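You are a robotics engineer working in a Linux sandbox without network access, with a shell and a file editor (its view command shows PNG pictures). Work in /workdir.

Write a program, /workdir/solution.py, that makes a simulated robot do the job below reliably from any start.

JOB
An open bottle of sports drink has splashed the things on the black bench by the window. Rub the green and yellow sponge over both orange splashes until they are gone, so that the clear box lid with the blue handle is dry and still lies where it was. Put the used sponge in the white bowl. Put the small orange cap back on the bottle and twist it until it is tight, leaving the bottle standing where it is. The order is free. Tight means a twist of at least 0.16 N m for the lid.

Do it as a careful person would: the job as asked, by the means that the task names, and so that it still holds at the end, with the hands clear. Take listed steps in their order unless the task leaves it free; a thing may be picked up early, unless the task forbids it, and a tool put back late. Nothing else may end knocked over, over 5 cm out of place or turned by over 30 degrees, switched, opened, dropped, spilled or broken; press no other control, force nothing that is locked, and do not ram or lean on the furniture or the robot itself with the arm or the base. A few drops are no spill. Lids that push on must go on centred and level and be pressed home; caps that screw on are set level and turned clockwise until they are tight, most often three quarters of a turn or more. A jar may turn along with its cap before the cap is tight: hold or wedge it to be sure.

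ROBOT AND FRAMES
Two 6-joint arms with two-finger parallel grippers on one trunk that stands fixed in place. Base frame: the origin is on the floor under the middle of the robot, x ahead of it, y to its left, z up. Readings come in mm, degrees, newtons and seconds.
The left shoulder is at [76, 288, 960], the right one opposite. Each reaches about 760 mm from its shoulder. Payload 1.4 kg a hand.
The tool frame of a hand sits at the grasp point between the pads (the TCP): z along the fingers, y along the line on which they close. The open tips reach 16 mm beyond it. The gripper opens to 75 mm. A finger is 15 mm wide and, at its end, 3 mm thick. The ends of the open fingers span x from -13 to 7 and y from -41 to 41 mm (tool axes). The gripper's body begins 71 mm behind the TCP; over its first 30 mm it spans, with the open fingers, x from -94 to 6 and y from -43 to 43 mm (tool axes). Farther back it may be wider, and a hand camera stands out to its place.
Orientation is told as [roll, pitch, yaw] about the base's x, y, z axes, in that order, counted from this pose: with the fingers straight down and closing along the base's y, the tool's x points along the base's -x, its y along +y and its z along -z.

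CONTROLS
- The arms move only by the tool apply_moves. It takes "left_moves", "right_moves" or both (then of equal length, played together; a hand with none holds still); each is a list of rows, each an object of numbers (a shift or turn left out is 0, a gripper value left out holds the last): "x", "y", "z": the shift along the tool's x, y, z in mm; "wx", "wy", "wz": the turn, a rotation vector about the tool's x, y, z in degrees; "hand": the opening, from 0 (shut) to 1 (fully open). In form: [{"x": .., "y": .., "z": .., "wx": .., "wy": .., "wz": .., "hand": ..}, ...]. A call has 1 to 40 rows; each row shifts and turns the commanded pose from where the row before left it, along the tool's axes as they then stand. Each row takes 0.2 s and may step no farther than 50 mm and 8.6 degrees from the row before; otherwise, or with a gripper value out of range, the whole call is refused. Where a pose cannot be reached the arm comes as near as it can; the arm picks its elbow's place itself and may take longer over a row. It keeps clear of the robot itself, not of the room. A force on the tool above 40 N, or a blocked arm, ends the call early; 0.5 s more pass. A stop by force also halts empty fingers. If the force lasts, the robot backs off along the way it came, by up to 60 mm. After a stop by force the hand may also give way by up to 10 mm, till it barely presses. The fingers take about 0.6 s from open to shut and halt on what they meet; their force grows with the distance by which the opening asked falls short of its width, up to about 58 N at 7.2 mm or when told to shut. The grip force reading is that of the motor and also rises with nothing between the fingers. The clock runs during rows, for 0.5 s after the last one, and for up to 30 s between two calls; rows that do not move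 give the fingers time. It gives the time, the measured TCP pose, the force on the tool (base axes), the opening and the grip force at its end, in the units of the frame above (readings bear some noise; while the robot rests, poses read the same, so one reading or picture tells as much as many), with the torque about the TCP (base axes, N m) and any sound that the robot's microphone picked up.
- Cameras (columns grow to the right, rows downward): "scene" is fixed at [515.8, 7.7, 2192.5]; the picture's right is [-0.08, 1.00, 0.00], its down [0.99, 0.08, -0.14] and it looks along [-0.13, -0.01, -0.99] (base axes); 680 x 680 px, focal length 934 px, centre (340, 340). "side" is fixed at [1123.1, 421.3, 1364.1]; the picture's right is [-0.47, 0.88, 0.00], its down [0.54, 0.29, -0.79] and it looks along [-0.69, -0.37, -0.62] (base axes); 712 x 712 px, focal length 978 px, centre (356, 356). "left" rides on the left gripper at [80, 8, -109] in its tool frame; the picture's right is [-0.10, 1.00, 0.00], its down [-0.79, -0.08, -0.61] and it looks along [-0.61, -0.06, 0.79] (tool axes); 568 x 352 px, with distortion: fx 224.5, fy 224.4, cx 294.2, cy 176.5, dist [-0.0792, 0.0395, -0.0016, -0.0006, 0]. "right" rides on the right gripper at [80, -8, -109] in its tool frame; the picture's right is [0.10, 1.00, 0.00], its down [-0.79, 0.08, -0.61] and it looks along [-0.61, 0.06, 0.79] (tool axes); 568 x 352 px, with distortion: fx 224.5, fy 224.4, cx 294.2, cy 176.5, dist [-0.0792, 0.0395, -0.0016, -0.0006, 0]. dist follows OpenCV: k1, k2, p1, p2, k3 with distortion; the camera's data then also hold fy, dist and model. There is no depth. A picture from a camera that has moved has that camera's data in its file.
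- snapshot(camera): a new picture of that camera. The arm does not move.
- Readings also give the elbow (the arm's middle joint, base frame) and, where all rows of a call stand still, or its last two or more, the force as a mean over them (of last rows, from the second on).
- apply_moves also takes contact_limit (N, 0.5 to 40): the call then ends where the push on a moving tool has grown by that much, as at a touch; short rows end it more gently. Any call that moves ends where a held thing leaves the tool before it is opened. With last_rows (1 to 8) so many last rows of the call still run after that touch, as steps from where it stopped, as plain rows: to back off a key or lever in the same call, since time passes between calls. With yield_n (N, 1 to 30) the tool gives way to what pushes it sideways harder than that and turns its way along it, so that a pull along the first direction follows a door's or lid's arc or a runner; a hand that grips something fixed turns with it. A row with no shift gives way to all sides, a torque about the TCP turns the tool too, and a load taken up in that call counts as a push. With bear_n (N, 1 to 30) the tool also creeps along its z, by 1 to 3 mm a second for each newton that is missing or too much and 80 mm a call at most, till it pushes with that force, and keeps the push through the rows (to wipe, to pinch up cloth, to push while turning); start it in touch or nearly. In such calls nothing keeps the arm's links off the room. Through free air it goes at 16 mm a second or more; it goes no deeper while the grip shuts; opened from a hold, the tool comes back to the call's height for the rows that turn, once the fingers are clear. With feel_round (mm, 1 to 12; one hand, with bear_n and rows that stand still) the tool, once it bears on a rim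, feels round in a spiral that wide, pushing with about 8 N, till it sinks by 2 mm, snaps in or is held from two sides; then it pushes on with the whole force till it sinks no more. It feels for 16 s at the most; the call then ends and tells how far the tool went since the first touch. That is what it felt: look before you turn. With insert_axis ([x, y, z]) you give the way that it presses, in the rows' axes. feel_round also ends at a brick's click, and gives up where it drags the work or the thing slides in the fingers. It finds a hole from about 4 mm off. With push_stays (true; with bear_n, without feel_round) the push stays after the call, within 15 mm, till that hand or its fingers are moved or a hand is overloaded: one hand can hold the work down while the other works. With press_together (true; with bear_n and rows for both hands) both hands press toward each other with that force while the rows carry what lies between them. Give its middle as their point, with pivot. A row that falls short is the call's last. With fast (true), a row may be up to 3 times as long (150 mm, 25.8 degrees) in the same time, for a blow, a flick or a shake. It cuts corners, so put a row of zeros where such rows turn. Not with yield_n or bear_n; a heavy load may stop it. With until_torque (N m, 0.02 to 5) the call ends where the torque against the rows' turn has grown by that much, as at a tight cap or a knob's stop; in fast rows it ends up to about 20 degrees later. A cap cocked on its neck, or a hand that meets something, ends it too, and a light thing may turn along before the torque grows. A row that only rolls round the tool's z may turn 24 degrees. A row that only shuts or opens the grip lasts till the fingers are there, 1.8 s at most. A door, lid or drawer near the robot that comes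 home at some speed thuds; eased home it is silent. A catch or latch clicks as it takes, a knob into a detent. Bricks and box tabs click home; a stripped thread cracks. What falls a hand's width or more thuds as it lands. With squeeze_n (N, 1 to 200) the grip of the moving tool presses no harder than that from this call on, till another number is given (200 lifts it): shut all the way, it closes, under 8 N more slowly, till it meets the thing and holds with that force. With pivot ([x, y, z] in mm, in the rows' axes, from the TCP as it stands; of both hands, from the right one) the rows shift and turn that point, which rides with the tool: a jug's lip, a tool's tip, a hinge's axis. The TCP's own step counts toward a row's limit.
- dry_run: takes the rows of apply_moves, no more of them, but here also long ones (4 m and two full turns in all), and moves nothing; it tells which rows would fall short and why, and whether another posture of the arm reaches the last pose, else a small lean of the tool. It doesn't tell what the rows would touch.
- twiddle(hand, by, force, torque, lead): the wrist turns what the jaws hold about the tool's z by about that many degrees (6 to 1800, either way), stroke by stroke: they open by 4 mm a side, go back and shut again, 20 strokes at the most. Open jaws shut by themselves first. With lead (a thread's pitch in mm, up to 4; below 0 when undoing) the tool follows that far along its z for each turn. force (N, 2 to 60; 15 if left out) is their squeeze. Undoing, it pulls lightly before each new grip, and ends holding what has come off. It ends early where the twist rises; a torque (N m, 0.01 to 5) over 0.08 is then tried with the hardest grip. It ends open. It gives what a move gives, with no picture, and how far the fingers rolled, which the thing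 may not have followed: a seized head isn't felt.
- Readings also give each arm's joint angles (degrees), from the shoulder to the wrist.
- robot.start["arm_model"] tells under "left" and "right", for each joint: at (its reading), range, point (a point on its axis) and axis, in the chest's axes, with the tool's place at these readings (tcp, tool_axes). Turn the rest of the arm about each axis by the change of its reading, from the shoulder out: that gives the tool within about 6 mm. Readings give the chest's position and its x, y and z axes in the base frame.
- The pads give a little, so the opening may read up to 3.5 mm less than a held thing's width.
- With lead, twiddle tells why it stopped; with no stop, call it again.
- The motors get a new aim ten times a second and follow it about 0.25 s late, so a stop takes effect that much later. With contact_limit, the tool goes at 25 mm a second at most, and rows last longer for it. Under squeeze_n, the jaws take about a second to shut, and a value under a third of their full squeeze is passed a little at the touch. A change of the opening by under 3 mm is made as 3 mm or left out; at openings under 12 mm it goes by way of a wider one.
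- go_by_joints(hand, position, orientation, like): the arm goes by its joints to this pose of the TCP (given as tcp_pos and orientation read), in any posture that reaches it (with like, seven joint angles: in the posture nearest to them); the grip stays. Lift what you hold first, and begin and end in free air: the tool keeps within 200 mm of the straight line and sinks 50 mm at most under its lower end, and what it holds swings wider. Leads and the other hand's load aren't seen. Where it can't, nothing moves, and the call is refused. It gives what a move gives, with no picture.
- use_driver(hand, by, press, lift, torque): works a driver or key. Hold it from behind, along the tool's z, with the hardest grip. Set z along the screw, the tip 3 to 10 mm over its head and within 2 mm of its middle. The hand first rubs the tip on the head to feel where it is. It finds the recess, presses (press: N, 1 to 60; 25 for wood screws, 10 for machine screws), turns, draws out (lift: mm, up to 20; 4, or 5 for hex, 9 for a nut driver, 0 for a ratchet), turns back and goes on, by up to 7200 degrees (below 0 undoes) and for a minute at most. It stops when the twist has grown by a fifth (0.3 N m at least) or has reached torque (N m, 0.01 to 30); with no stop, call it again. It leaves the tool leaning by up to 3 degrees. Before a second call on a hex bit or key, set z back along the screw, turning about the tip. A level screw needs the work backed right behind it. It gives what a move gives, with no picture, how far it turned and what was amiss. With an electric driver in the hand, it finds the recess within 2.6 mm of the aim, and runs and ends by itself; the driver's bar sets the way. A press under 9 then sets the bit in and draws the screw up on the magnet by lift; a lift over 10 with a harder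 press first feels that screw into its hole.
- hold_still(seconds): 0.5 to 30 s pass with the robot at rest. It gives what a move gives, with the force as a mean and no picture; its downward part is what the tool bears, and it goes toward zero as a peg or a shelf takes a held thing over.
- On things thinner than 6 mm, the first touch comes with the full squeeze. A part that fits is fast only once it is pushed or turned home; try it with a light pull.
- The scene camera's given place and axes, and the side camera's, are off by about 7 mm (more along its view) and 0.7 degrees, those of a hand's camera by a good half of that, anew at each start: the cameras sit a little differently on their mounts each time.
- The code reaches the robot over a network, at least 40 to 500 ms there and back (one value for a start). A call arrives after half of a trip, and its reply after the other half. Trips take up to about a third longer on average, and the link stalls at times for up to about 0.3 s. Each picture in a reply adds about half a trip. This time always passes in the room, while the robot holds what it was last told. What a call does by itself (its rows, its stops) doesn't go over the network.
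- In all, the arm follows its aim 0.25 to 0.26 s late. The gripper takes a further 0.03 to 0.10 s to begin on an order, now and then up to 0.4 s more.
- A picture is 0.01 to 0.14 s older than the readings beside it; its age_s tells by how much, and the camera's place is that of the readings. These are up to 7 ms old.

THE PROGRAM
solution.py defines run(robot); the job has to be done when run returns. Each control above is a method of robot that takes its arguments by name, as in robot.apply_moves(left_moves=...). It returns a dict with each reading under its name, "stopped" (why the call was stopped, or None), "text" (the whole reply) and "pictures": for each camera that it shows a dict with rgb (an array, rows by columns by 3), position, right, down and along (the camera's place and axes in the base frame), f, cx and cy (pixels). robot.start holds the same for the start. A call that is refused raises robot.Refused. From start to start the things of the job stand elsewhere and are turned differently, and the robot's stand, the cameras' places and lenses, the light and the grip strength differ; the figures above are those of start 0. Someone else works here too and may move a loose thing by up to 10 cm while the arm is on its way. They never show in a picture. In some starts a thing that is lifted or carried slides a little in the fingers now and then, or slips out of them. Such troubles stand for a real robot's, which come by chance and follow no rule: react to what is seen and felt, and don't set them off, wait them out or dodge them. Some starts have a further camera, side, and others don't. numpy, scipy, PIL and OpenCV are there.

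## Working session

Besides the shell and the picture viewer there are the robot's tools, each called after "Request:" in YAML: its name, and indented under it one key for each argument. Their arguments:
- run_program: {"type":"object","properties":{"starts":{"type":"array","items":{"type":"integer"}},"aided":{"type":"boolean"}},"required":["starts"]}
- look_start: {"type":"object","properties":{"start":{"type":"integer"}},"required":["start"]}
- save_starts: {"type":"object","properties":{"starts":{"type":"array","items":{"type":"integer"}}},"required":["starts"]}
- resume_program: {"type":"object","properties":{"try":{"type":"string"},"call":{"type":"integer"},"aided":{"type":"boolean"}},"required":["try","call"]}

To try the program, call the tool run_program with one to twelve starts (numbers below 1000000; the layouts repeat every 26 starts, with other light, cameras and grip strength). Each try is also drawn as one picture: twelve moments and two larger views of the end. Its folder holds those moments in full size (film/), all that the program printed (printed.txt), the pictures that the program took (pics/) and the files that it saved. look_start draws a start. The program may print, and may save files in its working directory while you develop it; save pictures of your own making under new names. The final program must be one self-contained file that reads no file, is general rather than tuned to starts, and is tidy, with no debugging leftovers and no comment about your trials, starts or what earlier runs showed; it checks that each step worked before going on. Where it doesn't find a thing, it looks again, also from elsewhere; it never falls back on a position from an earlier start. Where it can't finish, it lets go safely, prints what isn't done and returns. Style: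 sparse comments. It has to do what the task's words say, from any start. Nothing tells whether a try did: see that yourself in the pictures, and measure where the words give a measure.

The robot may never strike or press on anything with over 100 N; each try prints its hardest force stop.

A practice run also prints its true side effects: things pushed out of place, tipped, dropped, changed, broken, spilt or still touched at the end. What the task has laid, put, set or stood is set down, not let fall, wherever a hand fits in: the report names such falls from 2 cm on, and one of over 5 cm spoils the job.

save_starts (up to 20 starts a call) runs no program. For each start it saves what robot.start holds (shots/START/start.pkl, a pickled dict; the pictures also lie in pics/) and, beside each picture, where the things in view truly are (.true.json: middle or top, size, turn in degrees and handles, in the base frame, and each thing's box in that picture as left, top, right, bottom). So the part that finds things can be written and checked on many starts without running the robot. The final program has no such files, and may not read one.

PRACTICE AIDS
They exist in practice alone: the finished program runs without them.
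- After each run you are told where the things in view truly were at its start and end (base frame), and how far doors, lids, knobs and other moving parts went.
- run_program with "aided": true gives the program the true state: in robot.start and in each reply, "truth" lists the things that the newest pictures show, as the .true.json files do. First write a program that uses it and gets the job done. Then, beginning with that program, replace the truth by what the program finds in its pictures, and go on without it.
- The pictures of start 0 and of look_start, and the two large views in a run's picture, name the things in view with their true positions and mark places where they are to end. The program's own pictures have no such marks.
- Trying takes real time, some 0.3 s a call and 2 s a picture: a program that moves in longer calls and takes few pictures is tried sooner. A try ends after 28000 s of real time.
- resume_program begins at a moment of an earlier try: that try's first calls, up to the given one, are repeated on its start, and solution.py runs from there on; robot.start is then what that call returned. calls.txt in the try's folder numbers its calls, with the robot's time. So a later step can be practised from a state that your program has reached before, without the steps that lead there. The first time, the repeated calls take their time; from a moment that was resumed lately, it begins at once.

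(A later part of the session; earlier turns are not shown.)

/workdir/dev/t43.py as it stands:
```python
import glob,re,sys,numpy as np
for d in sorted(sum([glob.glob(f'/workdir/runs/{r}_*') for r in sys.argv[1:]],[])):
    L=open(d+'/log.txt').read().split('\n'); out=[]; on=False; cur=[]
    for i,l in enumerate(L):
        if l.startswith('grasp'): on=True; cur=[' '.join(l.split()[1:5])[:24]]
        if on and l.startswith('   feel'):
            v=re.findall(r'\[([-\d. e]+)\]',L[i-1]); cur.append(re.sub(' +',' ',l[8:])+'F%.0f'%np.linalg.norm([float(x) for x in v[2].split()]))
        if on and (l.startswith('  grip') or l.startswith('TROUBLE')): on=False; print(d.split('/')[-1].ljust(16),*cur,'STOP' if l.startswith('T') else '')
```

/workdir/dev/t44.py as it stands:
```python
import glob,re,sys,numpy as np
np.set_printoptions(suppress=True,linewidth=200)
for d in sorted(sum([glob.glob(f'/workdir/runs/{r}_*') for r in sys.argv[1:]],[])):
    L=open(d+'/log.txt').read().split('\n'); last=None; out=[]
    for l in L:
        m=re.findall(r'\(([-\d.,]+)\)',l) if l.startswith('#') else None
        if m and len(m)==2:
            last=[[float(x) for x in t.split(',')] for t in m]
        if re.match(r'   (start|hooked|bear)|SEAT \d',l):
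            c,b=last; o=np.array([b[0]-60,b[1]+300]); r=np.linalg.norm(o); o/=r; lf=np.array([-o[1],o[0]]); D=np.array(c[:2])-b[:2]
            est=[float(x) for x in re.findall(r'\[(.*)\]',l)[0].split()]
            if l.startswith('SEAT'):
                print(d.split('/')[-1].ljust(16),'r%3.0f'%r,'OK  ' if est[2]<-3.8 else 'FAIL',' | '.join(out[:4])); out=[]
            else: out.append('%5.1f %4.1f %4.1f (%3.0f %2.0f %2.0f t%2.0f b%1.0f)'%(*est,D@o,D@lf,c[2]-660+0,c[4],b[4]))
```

Request:
run_program:
  starts: [1329,2083,4163,4267,4345,3152,2126,4191,4221,2300,304,2141]
  aided: true

```text
start 1329: the program ran to its end; ended at 474 s after 270 calls; force stops 0; side effects: none; picture: runs/050_start1329/film.png
truly, at the start (base frame, mm): sponge middle [448.0, 71.0, 456.0]; plastic bowl middle [451.0, -83.0, 463.0], turned 1.0 degrees; orange sports drink bottle middle [503.0, -317.0, 546.0], turned -159.0 degrees; bench box right latch middle [347.0, 650.0, 559.0], turned to 148.0 degrees (shut 0.0, open 150.0); lid middle [580.0, -200.0, 447.0], turned 90.0 degrees; storage box middle [520.0, 650.0, 520.0], turned 180.0 degrees
truly, at the end (base frame, mm): sponge middle [457.0, -88.0, 465.0]; plastic bowl middle [453.0, -85.0, 463.0], turned 1.0 degrees; orange sports drink bottle middle [501.0, -313.0, 546.0], turned -170.0 degrees; lid middle [501.0, -313.0, 650.0], turned 173.0 degrees; bench box right latch middle [347.0, 650.0, 559.0], turned to 148.0 degrees (shut 0.0, open 150.0); bench box carry handle middle [533.0, 330.0, 458.0], turned to -0.0 degrees (shut 0.0, open 92.0); box lid middle [520.0, 330.0, 447.0], turned 90.0 degrees
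truly, parts that move: bench box right latch turns from 0 (shut) to 150 (open) degrees: 148 at the start, 148 to 148 on the way, 148 at the end; bench box carry handle turns from 0 (shut) to 92 (open) degrees: -0 at the start, -0 to -0 on the way, -0 at the end; bench box left latch turns from 0 (shut) to 150 (open) degrees: 148 at the start, 148 to 148 on the way, 148 at the end
The lid is dry.
The sponge is in the bowl.
The cap is on, turned by 282 degrees and twisted with 0.28 N m.

start 2083: the program ran to its end; ended at 477 s after 291 calls; force stops 0; side effects: none; picture: runs/050_start2083/film.png
truly, at the start (base frame, mm): sponge middle [448.0, 71.0, 456.0]; plastic bowl middle [451.0, -83.0, 463.0], turned 1.0 degrees; orange sports drink bottle middle [503.0, -317.0, 546.0], turned -159.0 degrees; lid middle [580.0, -200.0, 447.0], turned 90.0 degrees
truly, at the end (base frame, mm): sponge middle [457.0, -90.0, 464.0]; plastic bowl middle [456.0, -89.0, 463.0], turned 1.0 degrees; orange sports drink bottle middle [501.0, -312.0, 546.0], turned -176.0 degrees; lid middle [501.0, -312.0, 650.0], turned 158.0 degrees; bench box carry handle middle [533.0, 330.0, 458.0], turned to -0.0 degrees (shut 0.0, open 92.0); box lid middle [520.0, 330.0, 447.0], turned 90.0 degrees
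truly, parts that move: bench box carry handle turns from 0 (shut) to 92 (open) degrees: -0 at the start, -0 to -0 on the way, -0 at the end; bench box right latch turns from 0 (shut) to 150 (open) degrees: 148 at the start, 148 to 148 on the way, 148 at the end; bench box left latch turns from 0 (shut) to 150 (open) degrees: 148 at the start, 148 to 148 on the way, 148 at the end
The lid is dry.
The sponge is in the bowl.
The cap is on, turned by 287 degrees and twisted with 0.28 N m.

start 4163: the program ran to its end; ended at 409 s after 270 calls; force stops 0; side effects: none; picture: runs/050_start4163/film.png
truly, at the start (base frame, mm): sponge middle [448.0, 71.0, 456.0]; plastic bowl middle [451.0, -83.0, 463.0], turned 1.0 degrees; orange sports drink bottle middle [503.0, -317.0, 546.0], turned -159.0 degrees; lid middle [580.0, -200.0, 447.0], turned 90.0 degrees
truly, at the end (base frame, mm): sponge middle [452.0, -82.0, 463.0]; plastic bowl middle [451.0, -83.0, 463.0], turned 1.0 degrees; orange sports drink bottle middle [500.0, -315.0, 546.0], turned -162.0 degrees; lid middle [500.0, -315.0, 650.0], turned -173.0 degrees; bench box right latch middle [346.0, 650.0, 559.0], turned to 148.0 degrees (shut 0.0, open 150.0); bench box carry handle middle [533.0, 330.0, 458.0], turned to -0.0 degrees (shut 0.0, open 92.0); box lid middle [520.0, 330.0, 447.0], turned 90.0 degrees
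truly, parts that move: bench box carry handle turns from 0 (shut) to 92 (open) degrees: -0 at the start, -0 to -0 on the way, -0 at the end; bench box right latch turns from 0 (shut) to 150 (open) degrees: 148 at the start, 148 to 148 on the way, 148 at the end; bench box left latch turns from 0 (shut) to 150 (open) degrees: 148 at the start, 148 to 148 on the way, 148 at the end
The lid is dry.
The sponge is in the bowl.
The cap is on, turned by 274 degrees and twisted with 0.24 N m.

start 4267: the program ran to its end; ended at 505 s after 271 calls; force stops 0; side effects: none; picture: runs/050_start4267/film.png
truly, at the start (base frame, mm): sponge middle [448.0, 71.0, 456.0]; plastic bowl middle [451.0, -83.0, 463.0], turned 1.0 degrees; orange sports drink bottle middle [503.0, -317.0, 546.0], turned -159.0 degrees; lid middle [580.0, -200.0, 447.0], turned 90.0 degrees
truly, at the end (base frame, mm): sponge middle [449.0, -84.0, 463.0]; plastic bowl middle [451.0, -83.0, 463.0], turned 1.0 degrees; orange sports drink bottle middle [501.0, -313.0, 546.0], turned -171.0 degrees; lid middle [501.0, -313.0, 650.0], turned 168.0 degrees; bench box carry handle middle [533.0, 330.0, 458.0], turned to -0.0 degrees (shut 0.0, open 92.0); box lid middle [520.0, 330.0, 447.0], turned 90.0 degrees
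truly, parts that move: bench box carry handle turns from 0 (shut) to 92 (open) degrees: -0 at the start, -0 to -0 on the way, -0 at the end; bench box right latch turns from 0 (shut) to 150 (open) degrees: 148 at the start, 148 to 148 on the way, 148 at the end; bench box left latch turns from 0 (shut) to 150 (open) degrees: 148 at the start, 148 to 148 on the way, 148 at the end
The lid is dry.
The sponge is in the bowl.
The cap is on, turned by 282 degrees and twisted with 0.29 N m.

start 4345: the program ran to its end; ended at 474 s after 268 calls; force stops 0; side effects: none; picture: runs/050_start4345/film.png
truly, at the start (base frame, mm): sponge middle [448.0, 71.0, 456.0]; plastic bowl middle [451.0, -83.0, 463.0], turned 1.0 degrees; orange sports drink bottle middle [503.0, -317.0, 546.0], turned -159.0 degrees; lid middle [580.0, -200.0, 447.0], turned 90.0 degrees
truly, at the end (base frame, mm): sponge middle [451.0, -83.0, 463.0]; plastic bowl middle [451.0, -83.0, 463.0], turned 1.0 degrees; orange sports drink bottle middle [499.0, -313.0, 546.0], turned -168.0 degrees; lid middle [499.0, -313.0, 650.0], turned 180.0 degrees; bench box carry handle middle [533.0, 330.0, 458.0], turned to -0.0 degrees (shut 0.0, open 92.0); box lid middle [520.0, 330.0, 447.0], turned 90.0 degrees
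truly, parts that move: bench box carry handle turns from 0 (shut) to 92 (open) degrees: -0 at the start, -0 to -0 on the way, -0 at the end; bench box right latch turns from 0 (shut) to 150 (open) degrees: 148 at the start, 148 to 148 on the way, 148 at the end; bench box left latch turns from 0 (shut) to 150 (open) degrees: 148 at the start, 148 to 148 on the way, 148 at the end
The lid is dry.
The sponge is in the bowl.
The cap is on, turned by 274 degrees and twisted with 0.28 N m.

start 3152: the program ran to its end; ended at 399 s after 241 calls; force stops 0; side effects: none; picture: runs/050_start3152/film.png
truly, at the start (base frame, mm): sponge middle [553.0, 101.0, 456.0]; plastic bowl middle [513.0, -65.0, 463.0], turned -170.0 degrees; orange sports drink bottle middle [375.0, -280.0, 546.0], turned 39.0 degrees; bench box right latch middle [297.0, 650.0, 559.0], turned to 148.0 degrees (shut 0.0, open 150.0); storage box middle [470.0, 650.0, 520.0], turned -180.0 degrees; bench box carry handle middle [483.0, 330.0, 458.0], turned to -0.0 degrees (shut 0.0, open 92.0); lid middle [530.0, -200.0, 447.0], turned 90.0 degrees; box lid middle [470.0, 330.0, 447.0], turned 90.0 degrees; bench box left latch middle [643.0, 650.0, 559.0], turned to 148.0 degrees (shut 0.0, open 150.0)
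truly, at the end (base frame, mm): sponge middle [517.0, -72.0, 464.0]; plastic bowl middle [516.0, -68.0, 463.0], turned -171.0 degrees; orange sports drink bottle middle [373.0, -278.0, 546.0], turned 29.0 degrees; lid middle [373.0, -278.0, 650.0], turned -151.0 degrees; bench box carry handle middle [483.0, 330.0, 458.0], turned to -0.0 degrees (shut 0.0, open 92.0); box lid middle [470.0, 330.0, 447.0], turned 90.0 degrees; bench box right latch middle [297.0, 650.0, 559.0], turned to 148.0 degrees (shut 0.0, open 150.0)
truly, parts that move: bench box right latch turns from 0 (shut) to 150 (open) degrees: 148 at the start, 148 to 148 on the way, 148 at the end; bench box carry handle turns from 0 (shut) to 92 (open) degrees: -0 at the start, -0 to -0 on the way, -0 at the end; bench box left latch turns from 0 (shut) to 150 (open) degrees: 148 at the start, 148 to 148 on the way, 148 at the end
The lid is dry.
The sponge is in the bowl.
The cap is on, turned by 285 degrees and twisted with 0.30 N m.

start 2126: the program ran to its end; ended at 484 s after 274 calls; force stops 0; side effects: none; picture: runs/050_start2126/film.png
truly, at the start (base frame, mm): sponge middle [488.0, 95.0, 456.0]; plastic bowl middle [519.0, -69.0, 463.0], turned -177.0 degrees; orange sports drink bottle middle [493.0, -288.0, 546.0], turned -12.0 degrees; bench box right latch middle [346.0, 650.0, 559.0], turned to 148.0 degrees (shut 0.0, open 150.0); storage box middle [520.0, 650.0, 520.0], turned -180.0 degrees
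truly, at the end (base frame, mm): sponge middle [520.0, -70.0, 463.0]; plastic bowl middle [520.0, -70.0, 463.0], turned -177.0 degrees; orange sports drink bottle middle [490.0, -287.0, 546.0], turned -18.0 degrees; lid middle [490.0, -287.0, 650.0], turned -122.0 degrees; bench box right latch middle [346.0, 650.0, 559.0], turned to 148.0 degrees (shut 0.0, open 150.0); bench box carry handle middle [533.0, 330.0, 458.0], turned to -0.0 degrees (shut 0.0, open 92.0); box lid middle [520.0, 330.0, 447.0], turned 90.0 degrees
truly, parts that move: bench box right latch turns from 0 (shut) to 150 (open) degrees: 148 at the start, 148 to 148 on the way, 148 at the end; bench box carry handle turns from 0 (shut) to 92 (open) degrees: -0 at the start, -0 to -0 on the way, -0 at the end; bench box left latch turns from 0 (shut) to 150 (open) degrees: 148 at the start, 148 to 148 on the way, 148 at the end
The lid is dry.
The sponge is in the bowl.
The cap is on, turned by 268 degrees and twisted with 0.22 N m.

start 4191: the program ran to its end; ended at 442 s after 293 calls; force stops 0; side effects: none; picture: runs/050_start4191/film.png
truly, at the start (base frame, mm): sponge middle [491.0, 133.0, 456.0]; plastic bowl middle [489.0, -27.0, 463.0], turned -87.0 degrees; orange sports drink bottle middle [407.0, -173.0, 546.0], turned -3.0 degrees; lid middle [530.0, -150.0, 447.0], turned 90.0 degrees; bench box carry handle middle [483.0, 380.0, 458.0], turned to -0.0 degrees (shut 0.0, open 92.0); box lid middle [470.0, 380.0, 447.0], turned 90.0 degrees
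truly, at the end (base frame, mm): sponge middle [492.0, -27.0, 464.0]; plastic bowl middle [489.0, -27.0, 463.0], turned -87.0 degrees; orange sports drink bottle middle [404.0, -172.0, 546.0], turned -10.0 degrees; lid middle [404.0, -172.0, 650.0], turned -166.0 degrees; bench box carry handle middle [483.0, 380.0, 458.0], turned to -0.0 degrees (shut 0.0, open 92.0); box lid middle [470.0, 380.0, 447.0], turned 90.0 degrees
truly, parts that move: bench box carry handle turns from 0 (shut) to 92 (open) degrees: -0 at the start, -0 to -0 on the way, -0 at the end; bench box left latch turns from 0 (shut) to 150 (open) degrees: 148 at the start, 148 to 148 on the way, 148 at the end
The lid is dry.
The sponge is in the bowl.
The cap is on, turned by 279 degrees and twisted with 0.32 N m.

start 4221: the program ran to its end; ended at 419 s after 246 calls; force stops 0; side effects: none; picture: runs/050_start4221/film.png
truly, at the start (base frame, mm): sponge middle [439.0, 28.0, 456.0]; plastic bowl middle [452.0, -124.0, 463.0], turned 172.0 degrees; orange sports drink bottle middle [406.0, -277.0, 546.0], turned -30.0 degrees; lid middle [480.0, -250.0, 447.0], turned 90.0 degrees
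truly, at the end (base frame, mm): sponge middle [454.0, -125.0, 463.0]; plastic bowl middle [453.0, -125.0, 463.0], turned 172.0 degrees; orange sports drink bottle middle [401.0, -277.0, 546.0], turned -31.0 degrees; lid middle [401.0, -277.0, 650.0], turned -63.0 degrees; bench box carry handle middle [433.0, 280.0, 458.0], turned to -0.0 degrees (shut 0.0, open 92.0); box lid middle [420.0, 280.0, 447.0], turned 90.0 degrees; storage box middle [420.0, 600.0, 520.0], turned 180.0 degrees
truly, parts that move: bench box carry handle turns from 0 (shut) to 92 (open) degrees: -0 at the start, -0 to -0 on the way, -0 at the end; bench box left latch turns from 0 (shut) to 150 (open) degrees: 148 at the start, 148 to 148 on the way, 148 at the end; bench box right latch turns from 0 (shut) to 150 (open) degrees: 148 at the start, 148 to 148 on the way, 148 at the end
The lid is dry.
The sponge is in the bowl.
The cap is on, turned by 273 degrees and twisted with 0.24 N m.

start 2300: the program ran to its end; ended at 349 s after 241 calls; force stops 0; side effects: none; picture: runs/050_start2300/film.png
truly, at the start (base frame, mm): sponge middle [470.0, 50.0, 456.0]; plastic bowl middle [477.0, -106.0, 463.0], turned -84.0 degrees; orange sports drink bottle middle [379.0, -306.0, 546.0], turned -130.0 degrees; bench box right latch middle [297.0, 600.0, 559.0], turned to 148.0 degrees (shut 0.0, open 150.0); storage box middle [470.0, 600.0, 520.0], turned -180.0 degrees; lid middle [530.0, -250.0, 447.0], turned 90.0 degrees; bench box left latch middle [643.0, 600.0, 559.0], turned to 148.0 degrees (shut 0.0, open 150.0)
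truly, at the end (base frame, mm): sponge middle [489.0, -109.0, 465.0]; plastic bowl middle [480.0, -109.0, 463.0], turned -84.0 degrees; orange sports drink bottle middle [374.0, -305.0, 546.0], turned -133.0 degrees; lid middle [374.0, -305.0, 650.0], turned -64.0 degrees; bench box right latch middle [297.0, 600.0, 559.0], turned to 148.0 degrees (shut 0.0, open 150.0); bench box carry handle middle [483.0, 280.0, 458.0], turned to -0.0 degrees (shut 0.0, open 92.0); box lid middle [470.0, 280.0, 447.0], turned 90.0 degrees
truly, parts that move: bench box right latch turns from 0 (shut) to 150 (open) degrees: 148 at the start, 148 to 148 on the way, 148 at the end; bench box left latch turns from 0 (shut) to 150 (open) degrees: 148 at the start, 148 to 148 on the way, 148 at the end; bench box carry handle turns from 0 (shut) to 92 (open) degrees: -0 at the start, -0 to -0 on the way, -0 at the end
The lid is dry.
The sponge is in the bowl.
The cap is on, turned by 268 degrees and twisted with 0.24 N m.

start 304: the program ran to its end; ended at 357 s after 245 calls; force stops 0; side effects: none; picture: runs/050_start304/film.png
truly, at the start (base frame, mm): sponge middle [392.0, 75.0, 456.0]; plastic bowl middle [537.0, -63.0, 463.0], turned 87.0 degrees; orange sports drink bottle middle [450.0, -250.0, 546.0], turned 146.0 degrees
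truly, at the end (base frame, mm): sponge middle [546.0, -63.0, 466.0]; plastic bowl middle [537.0, -63.0, 463.0], turned 87.0 degrees; orange sports drink bottle middle [444.0, -249.0, 546.0], turned 142.0 degrees; lid middle [444.0, -249.0, 650.0], turned -48.0 degrees; bench box carry handle middle [483.0, 330.0, 458.0], turned to -0.0 degrees (shut 0.0, open 92.0); box lid middle [470.0, 330.0, 447.0], turned 90.0 degrees
truly, parts that move: bench box carry handle turns from 0 (shut) to 92 (open) degrees: -0 at the start, -0 to -0 on the way, -0 at the end; bench box left latch turns from 0 (shut) to 150 (open) degrees: 148 at the start, 148 to 148 on the way, 148 at the end; bench box right latch turns from 0 (shut) to 150 (open) degrees: 148 at the start, 148 to 148 on the way, 148 at the end
The lid is dry.
The sponge is in the bowl.
The cap is on, turned by 269 degrees and twisted with 0.25 N m.

start 2141: the program ran to its end; ended at 457 s after 269 calls; force stops 0; side effects: none; picture: runs/050_start2141/film.png
truly, at the start (base frame, mm): sponge middle [439.0, 28.0, 456.0]; plastic bowl middle [452.0, -124.0, 463.0], turned 172.0 degrees; orange sports drink bottle middle [406.0, -277.0, 546.0], turned -30.0 degrees; lid middle [480.0, -250.0, 447.0], turned 90.0 degrees
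truly, at the end (base frame, mm): sponge middle [454.0, -121.0, 464.0]; plastic bowl middle [452.0, -124.0, 463.0], turned 172.0 degrees; orange sports drink bottle middle [405.0, -268.0, 546.0], turned -60.0 degrees; lid middle [405.0, -268.0, 650.0], turned -86.0 degrees; bench box right latch middle [247.0, 600.0, 559.0], turned to 148.0 degrees (shut 0.0, open 150.0); bench box carry handle middle [433.0, 280.0, 458.0], turned to -0.0 degrees (shut 0.0, open 92.0); box lid middle [420.0, 280.0, 447.0], turned 90.0 degrees; storage box middle [420.0, 600.0, 520.0], turned 180.0 degrees
truly, parts that move: bench box carry handle turns from 0 (shut) to 92 (open) degrees: -0 at the start, -0 to -0 on the way, -0 at the end; bench box right latch turns from 0 (shut) to 150 (open) degrees: 148 at the start, 148 to 148 on the way, 148 at the end; bench box left latch turns from 0 (shut) to 150 (open) degrees: 148 at the start, 148 to 148 on the way, 148 at the end
The lid is dry.
The sponge is in the bowl.
The cap is on, turned by 300 degrees and twisted with 0.21 N m.
```

```bash
cd /workdir; python dev/t44.py 050; python dev/t43.py 050; grep -h "TROUBLE\|LAST" runs/050_*/log.txt | sort | uniq -c
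```

```text
050_start1329    r441 OK     7.9 -0.0  8.7 (  9 -1  9 t 9 b0) |  -1.8 -0.5 -3.6 (  0  0 -4 t 8 b0) |  -1.0 -1.1 -5.0 (  1  0 -5 t 8 b0) |  -2.3 -0.0 -5.7 (  0  0 -6 t 5 b0)
050_start2083    r443 FAIL   9.8  0.4  8.9 ( 11  1  8 t 8 b0) |  -0.2 -0.0 -0.2 (  2  1 -1 t 7 b0) |  -0.4  0.3 -0.5 (  2  1 -1 t 8 b0) |  -0.9 -1.1 -0.3 (  2  1 -1 t 5 b0)
050_start2083    r440 OK     8.2  0.1  9.1 ( 10  2  9 t 8 b0) |  -0.5 -0.0  0.4 (  1  2  0 t 7 b0) |  -0.7  0.3 -0.5 (  1  1 -1 t 8 b0) |  -2.4 -0.5 -5.3 ( -0  1 -6 t 4 b0)
050_start2126    r428 OK     8.1 -0.7  7.7 (  9  1  6 t11 b0) |   2.7 -0.5 -3.4 (  3 -0 -5 t 9 b1) |   4.7  0.2 -4.2 (  3  1 -5 t 9 b2) |  -0.1 -0.9 -4.8 (  0  0 -6 t 6 b0)
050_start2141    r344 OK     6.1  0.1  7.7 (  7  1  6 t11 b0) |   0.0  0.1 -4.2 (  1 -0 -5 t10 b0) |   3.4  1.2 -4.6 (  3 -0 -5 t 9 b1) |   0.9 -0.4 -4.6 (  1 -1 -6 t 6 b0)
050_start2300    r314 OK     8.0 -0.2  8.1 (  8  1  6 t10 b0) |  -0.2  0.1 -3.8 (  2  1 -5 t10 b0) |   3.9 -0.1 -4.0 (  3  1 -5 t 9 b1) |  -0.1 -0.3 -4.5 ( -0  1 -6 t 6 b0)
050_start304     r387 OK     9.0 -0.5  8.9 ( 11 -0  9 t10 b0) |  -0.8 -0.6 -3.7 (  1 -0 -5 t 9 b0) |   2.9  0.5 -4.5 (  3 -0 -5 t 9 b1) |  -0.9 -0.0 -5.0 (  0  0 -6 t 6 b0)
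050_start3152    r313 OK     6.4 -0.3  8.3 (  7 -0  7 t11 b0) |  -1.0 -1.2 -3.9 (  0  1 -5 t10 b0) |   3.2  0.1 -4.0 (  2 -0 -5 t 9 b1) |  -0.1 -0.0 -5.2 (  0  1 -6 t 6 b0)
050_start4163    r440 OK     6.8  0.4  8.5 (  8  1  8 t 8 b0) |  -0.4 -0.6 -0.2 (  1  1 -1 t 7 b0) |  -1.4 -0.0 -4.3 (  1  1 -5 t 7 b0) |  -1.9 -0.9 -4.9 (  0  0 -6 t 5 b0)
050_start4191    r365 OK     9.8 -0.5  9.1 ( 11  0  8 t11 b0) |  -0.9 -0.9 -2.5 (  0  1 -4 t10 b0) |  -0.3 -0.3 -4.1 (  1  1 -5 t11 b0) |   0.5 -1.5 -4.7 (  0  0 -6 t 6 b0)
050_start4221    r342 OK     7.4 -0.4  9.1 (  8  0  7 t11 b0) |  -1.2 -0.3 -3.9 (  0  0 -5 t10 b0) |   3.1 -1.0 -4.3 (  2 -0 -5 t10 b1) |   0.7 -0.4 -4.5 (  0  0 -6 t 6 b0)
050_start4267    r441 OK     7.1  0.0  8.7 (  8  0  8 t 8 b0) |  -1.0 -0.1  0.9 (  1  1  0 t 7 b0) |  -1.1 -0.0  0.8 (  1  1  0 t 7 b0) |  -2.1 -0.5 -5.5 ( -0  1 -6 t 4 b0)
050_start4345    r440 OK     8.3 -0.1  7.4 (  8  1  6 t10 b0) |  -1.0 -0.6 -3.8 (  1  0 -5 t 9 b0) |   1.0 -0.6 -4.2 (  3  0 -5 t 9 b1) |  -1.4 -0.6 -4.6 (  1  0 -6 t 6 b0)
050_start1329    left [46. 30. 0. [-3.2 1.8 -3.4]F6 [-3.4 1.5 -3.4]F4 
050_start1329    44.8 10 35 [-7.4 -1.9 -7. ]F5 [-8.3 -2. -6.9]F7 
050_start1329    53.8 60 15 [-4.1 -0.9 -3.7]F6 [-4.1 -1. -3.5]F7 
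050_start2083    left [46. 35. 0. [-3.7 2.1 -3.7]F3 [-3.8 2.3 -3.9]F4 
050_start2083    44.8 10 35 [-7.2 -0.7 -6.2]F17 [-7.2 -1.7 -5.8]F7 
050_start2083    53.6 70 15 [-0.5 -0.3 -3.4]F6 [-0.6 -0.4 -3.2]F5 
050_start2126    left [347. 45. -12. [-4.4 2.1 -4.5]F10 [-4.6 2.3 -4.7]F7 
050_start2126    34.320034523369216 10 30 [-9.2 -1.2 -6.8]F7 [-9. -2.1 -6.7]F5 
050_start2126    54.4 30 15 [-1.7 -0.2 -2.6]F6 [-1.7 -0.7 -2.9]F7 
050_start2141    left [ 7. 45. [-3.9 1.8 -2.8]F7 [-3.3 2.7 -2.9]F4 
050_start2141    33.65395410518756 -30 0 [-3.3 -0.7 -6.3]F3 [-6.6 -1.2 -8.7]F5 [-6.9 -1.1 -9. ]F7 
050_start2300    left [270. 40. -12. [-3.3 1.1 -3.1]F11 [-3.6 0.6 -3.2]F9 
050_start2300    54.4 -30 15 [-6.7 -0.6 -5.8]F2 [-7. -0.7 -6.1]F3 
050_start304     left [287. 45. -12. [-3.5 1.4 -3.3]F5 [-3.7 1.5 -3.4]F5 
050_start304     32.00525694743593 -40 20 [-5.4 -0.8 -5.1]F2 [-6.9 -0.2 -7. ]F5 [-7.7 0.4 -7.9]F7 [-8. -0.6 -8. ]F6 
050_start3152    left [ 8. 45. [-8.1 3. -6.3]F7 [-8.1 3. -6.5]F8 
050_start3152    32.897629904332895 50 20 [-4.5 -0.4 -5. ]F3 [-4.4 -0.4 -5.3]F5 
050_start4163    left [46. 30. 0. [-3.6 1.5 -3.6]F6 [-4.3 1.6 -4.2]F7 [-4.7 1.2 -4.5]F5 
050_start4163    44.8 10 35 [-8.9 -2.4 -8.2]F13 [-9.2 -2.8 -8. ]F8 
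050_start4163    54.0 50 15 [-3.4 -0.1 -3.2]F3 [-3.6 -0.7 -3.3]F6 
050_start4191    left [297. 30. 0. [-7.6 3.6 -6. ]F10 [-7.5 3.9 -5.8]F4 
050_start4191    33.41907227611317 70 40 [-4.4 -1.4 -4.2]F4 [-4.8 -1.9 -4.5]F11 
050_start4191    47.68602159195041 60 20 [-9.1 -2.6 -6.6]F11 [-9.2 -1.9 -6.6]F7 
050_start4221    left [ 7. 45. [-0.7 0. -1.7]F5 [-1.1 0.3 -2.1]F7 
050_start4221    32.16791938448305 -30 0 [-6.8 -1. -6.6]F2 [-6.4 -0.9 -7.1]F8 [-7.3 -0.3 -7.9]F4 [-7.4 -0.8 -8.2]F6 
050_start4267    left [46. 35. 0. [-2.5 3.2 -3.3]F5 [-2.9 2.9 -3.3]F4 
050_start4267    42.3 10 40 [-6. -1.6 -5.6]F10 [-6.7 -1. -5.4]F11 
050_start4267    53.8 60 15 [-0.6 -0.8 -2. ]F6 [-0.6 -1.1 -2.1]F8 
050_start4345    left [46. 30. 0. [-1.7 2.3 -3.7]F2 [-2.5 1.1 -3.8]F6 
050_start4345    42.3 10 40 [-6.1 -0.5 -6.5]F16 [-6.3 -0.7 -6.1]F9 
050_start4345    53.8 60 15 [-3.5 -0. -2.7]F6 [-3.7 0.1 -2.7]F6 
      3 LAST 61 8.0
      2 LAST 69 9.0
      7 LAST 85 11.0
```

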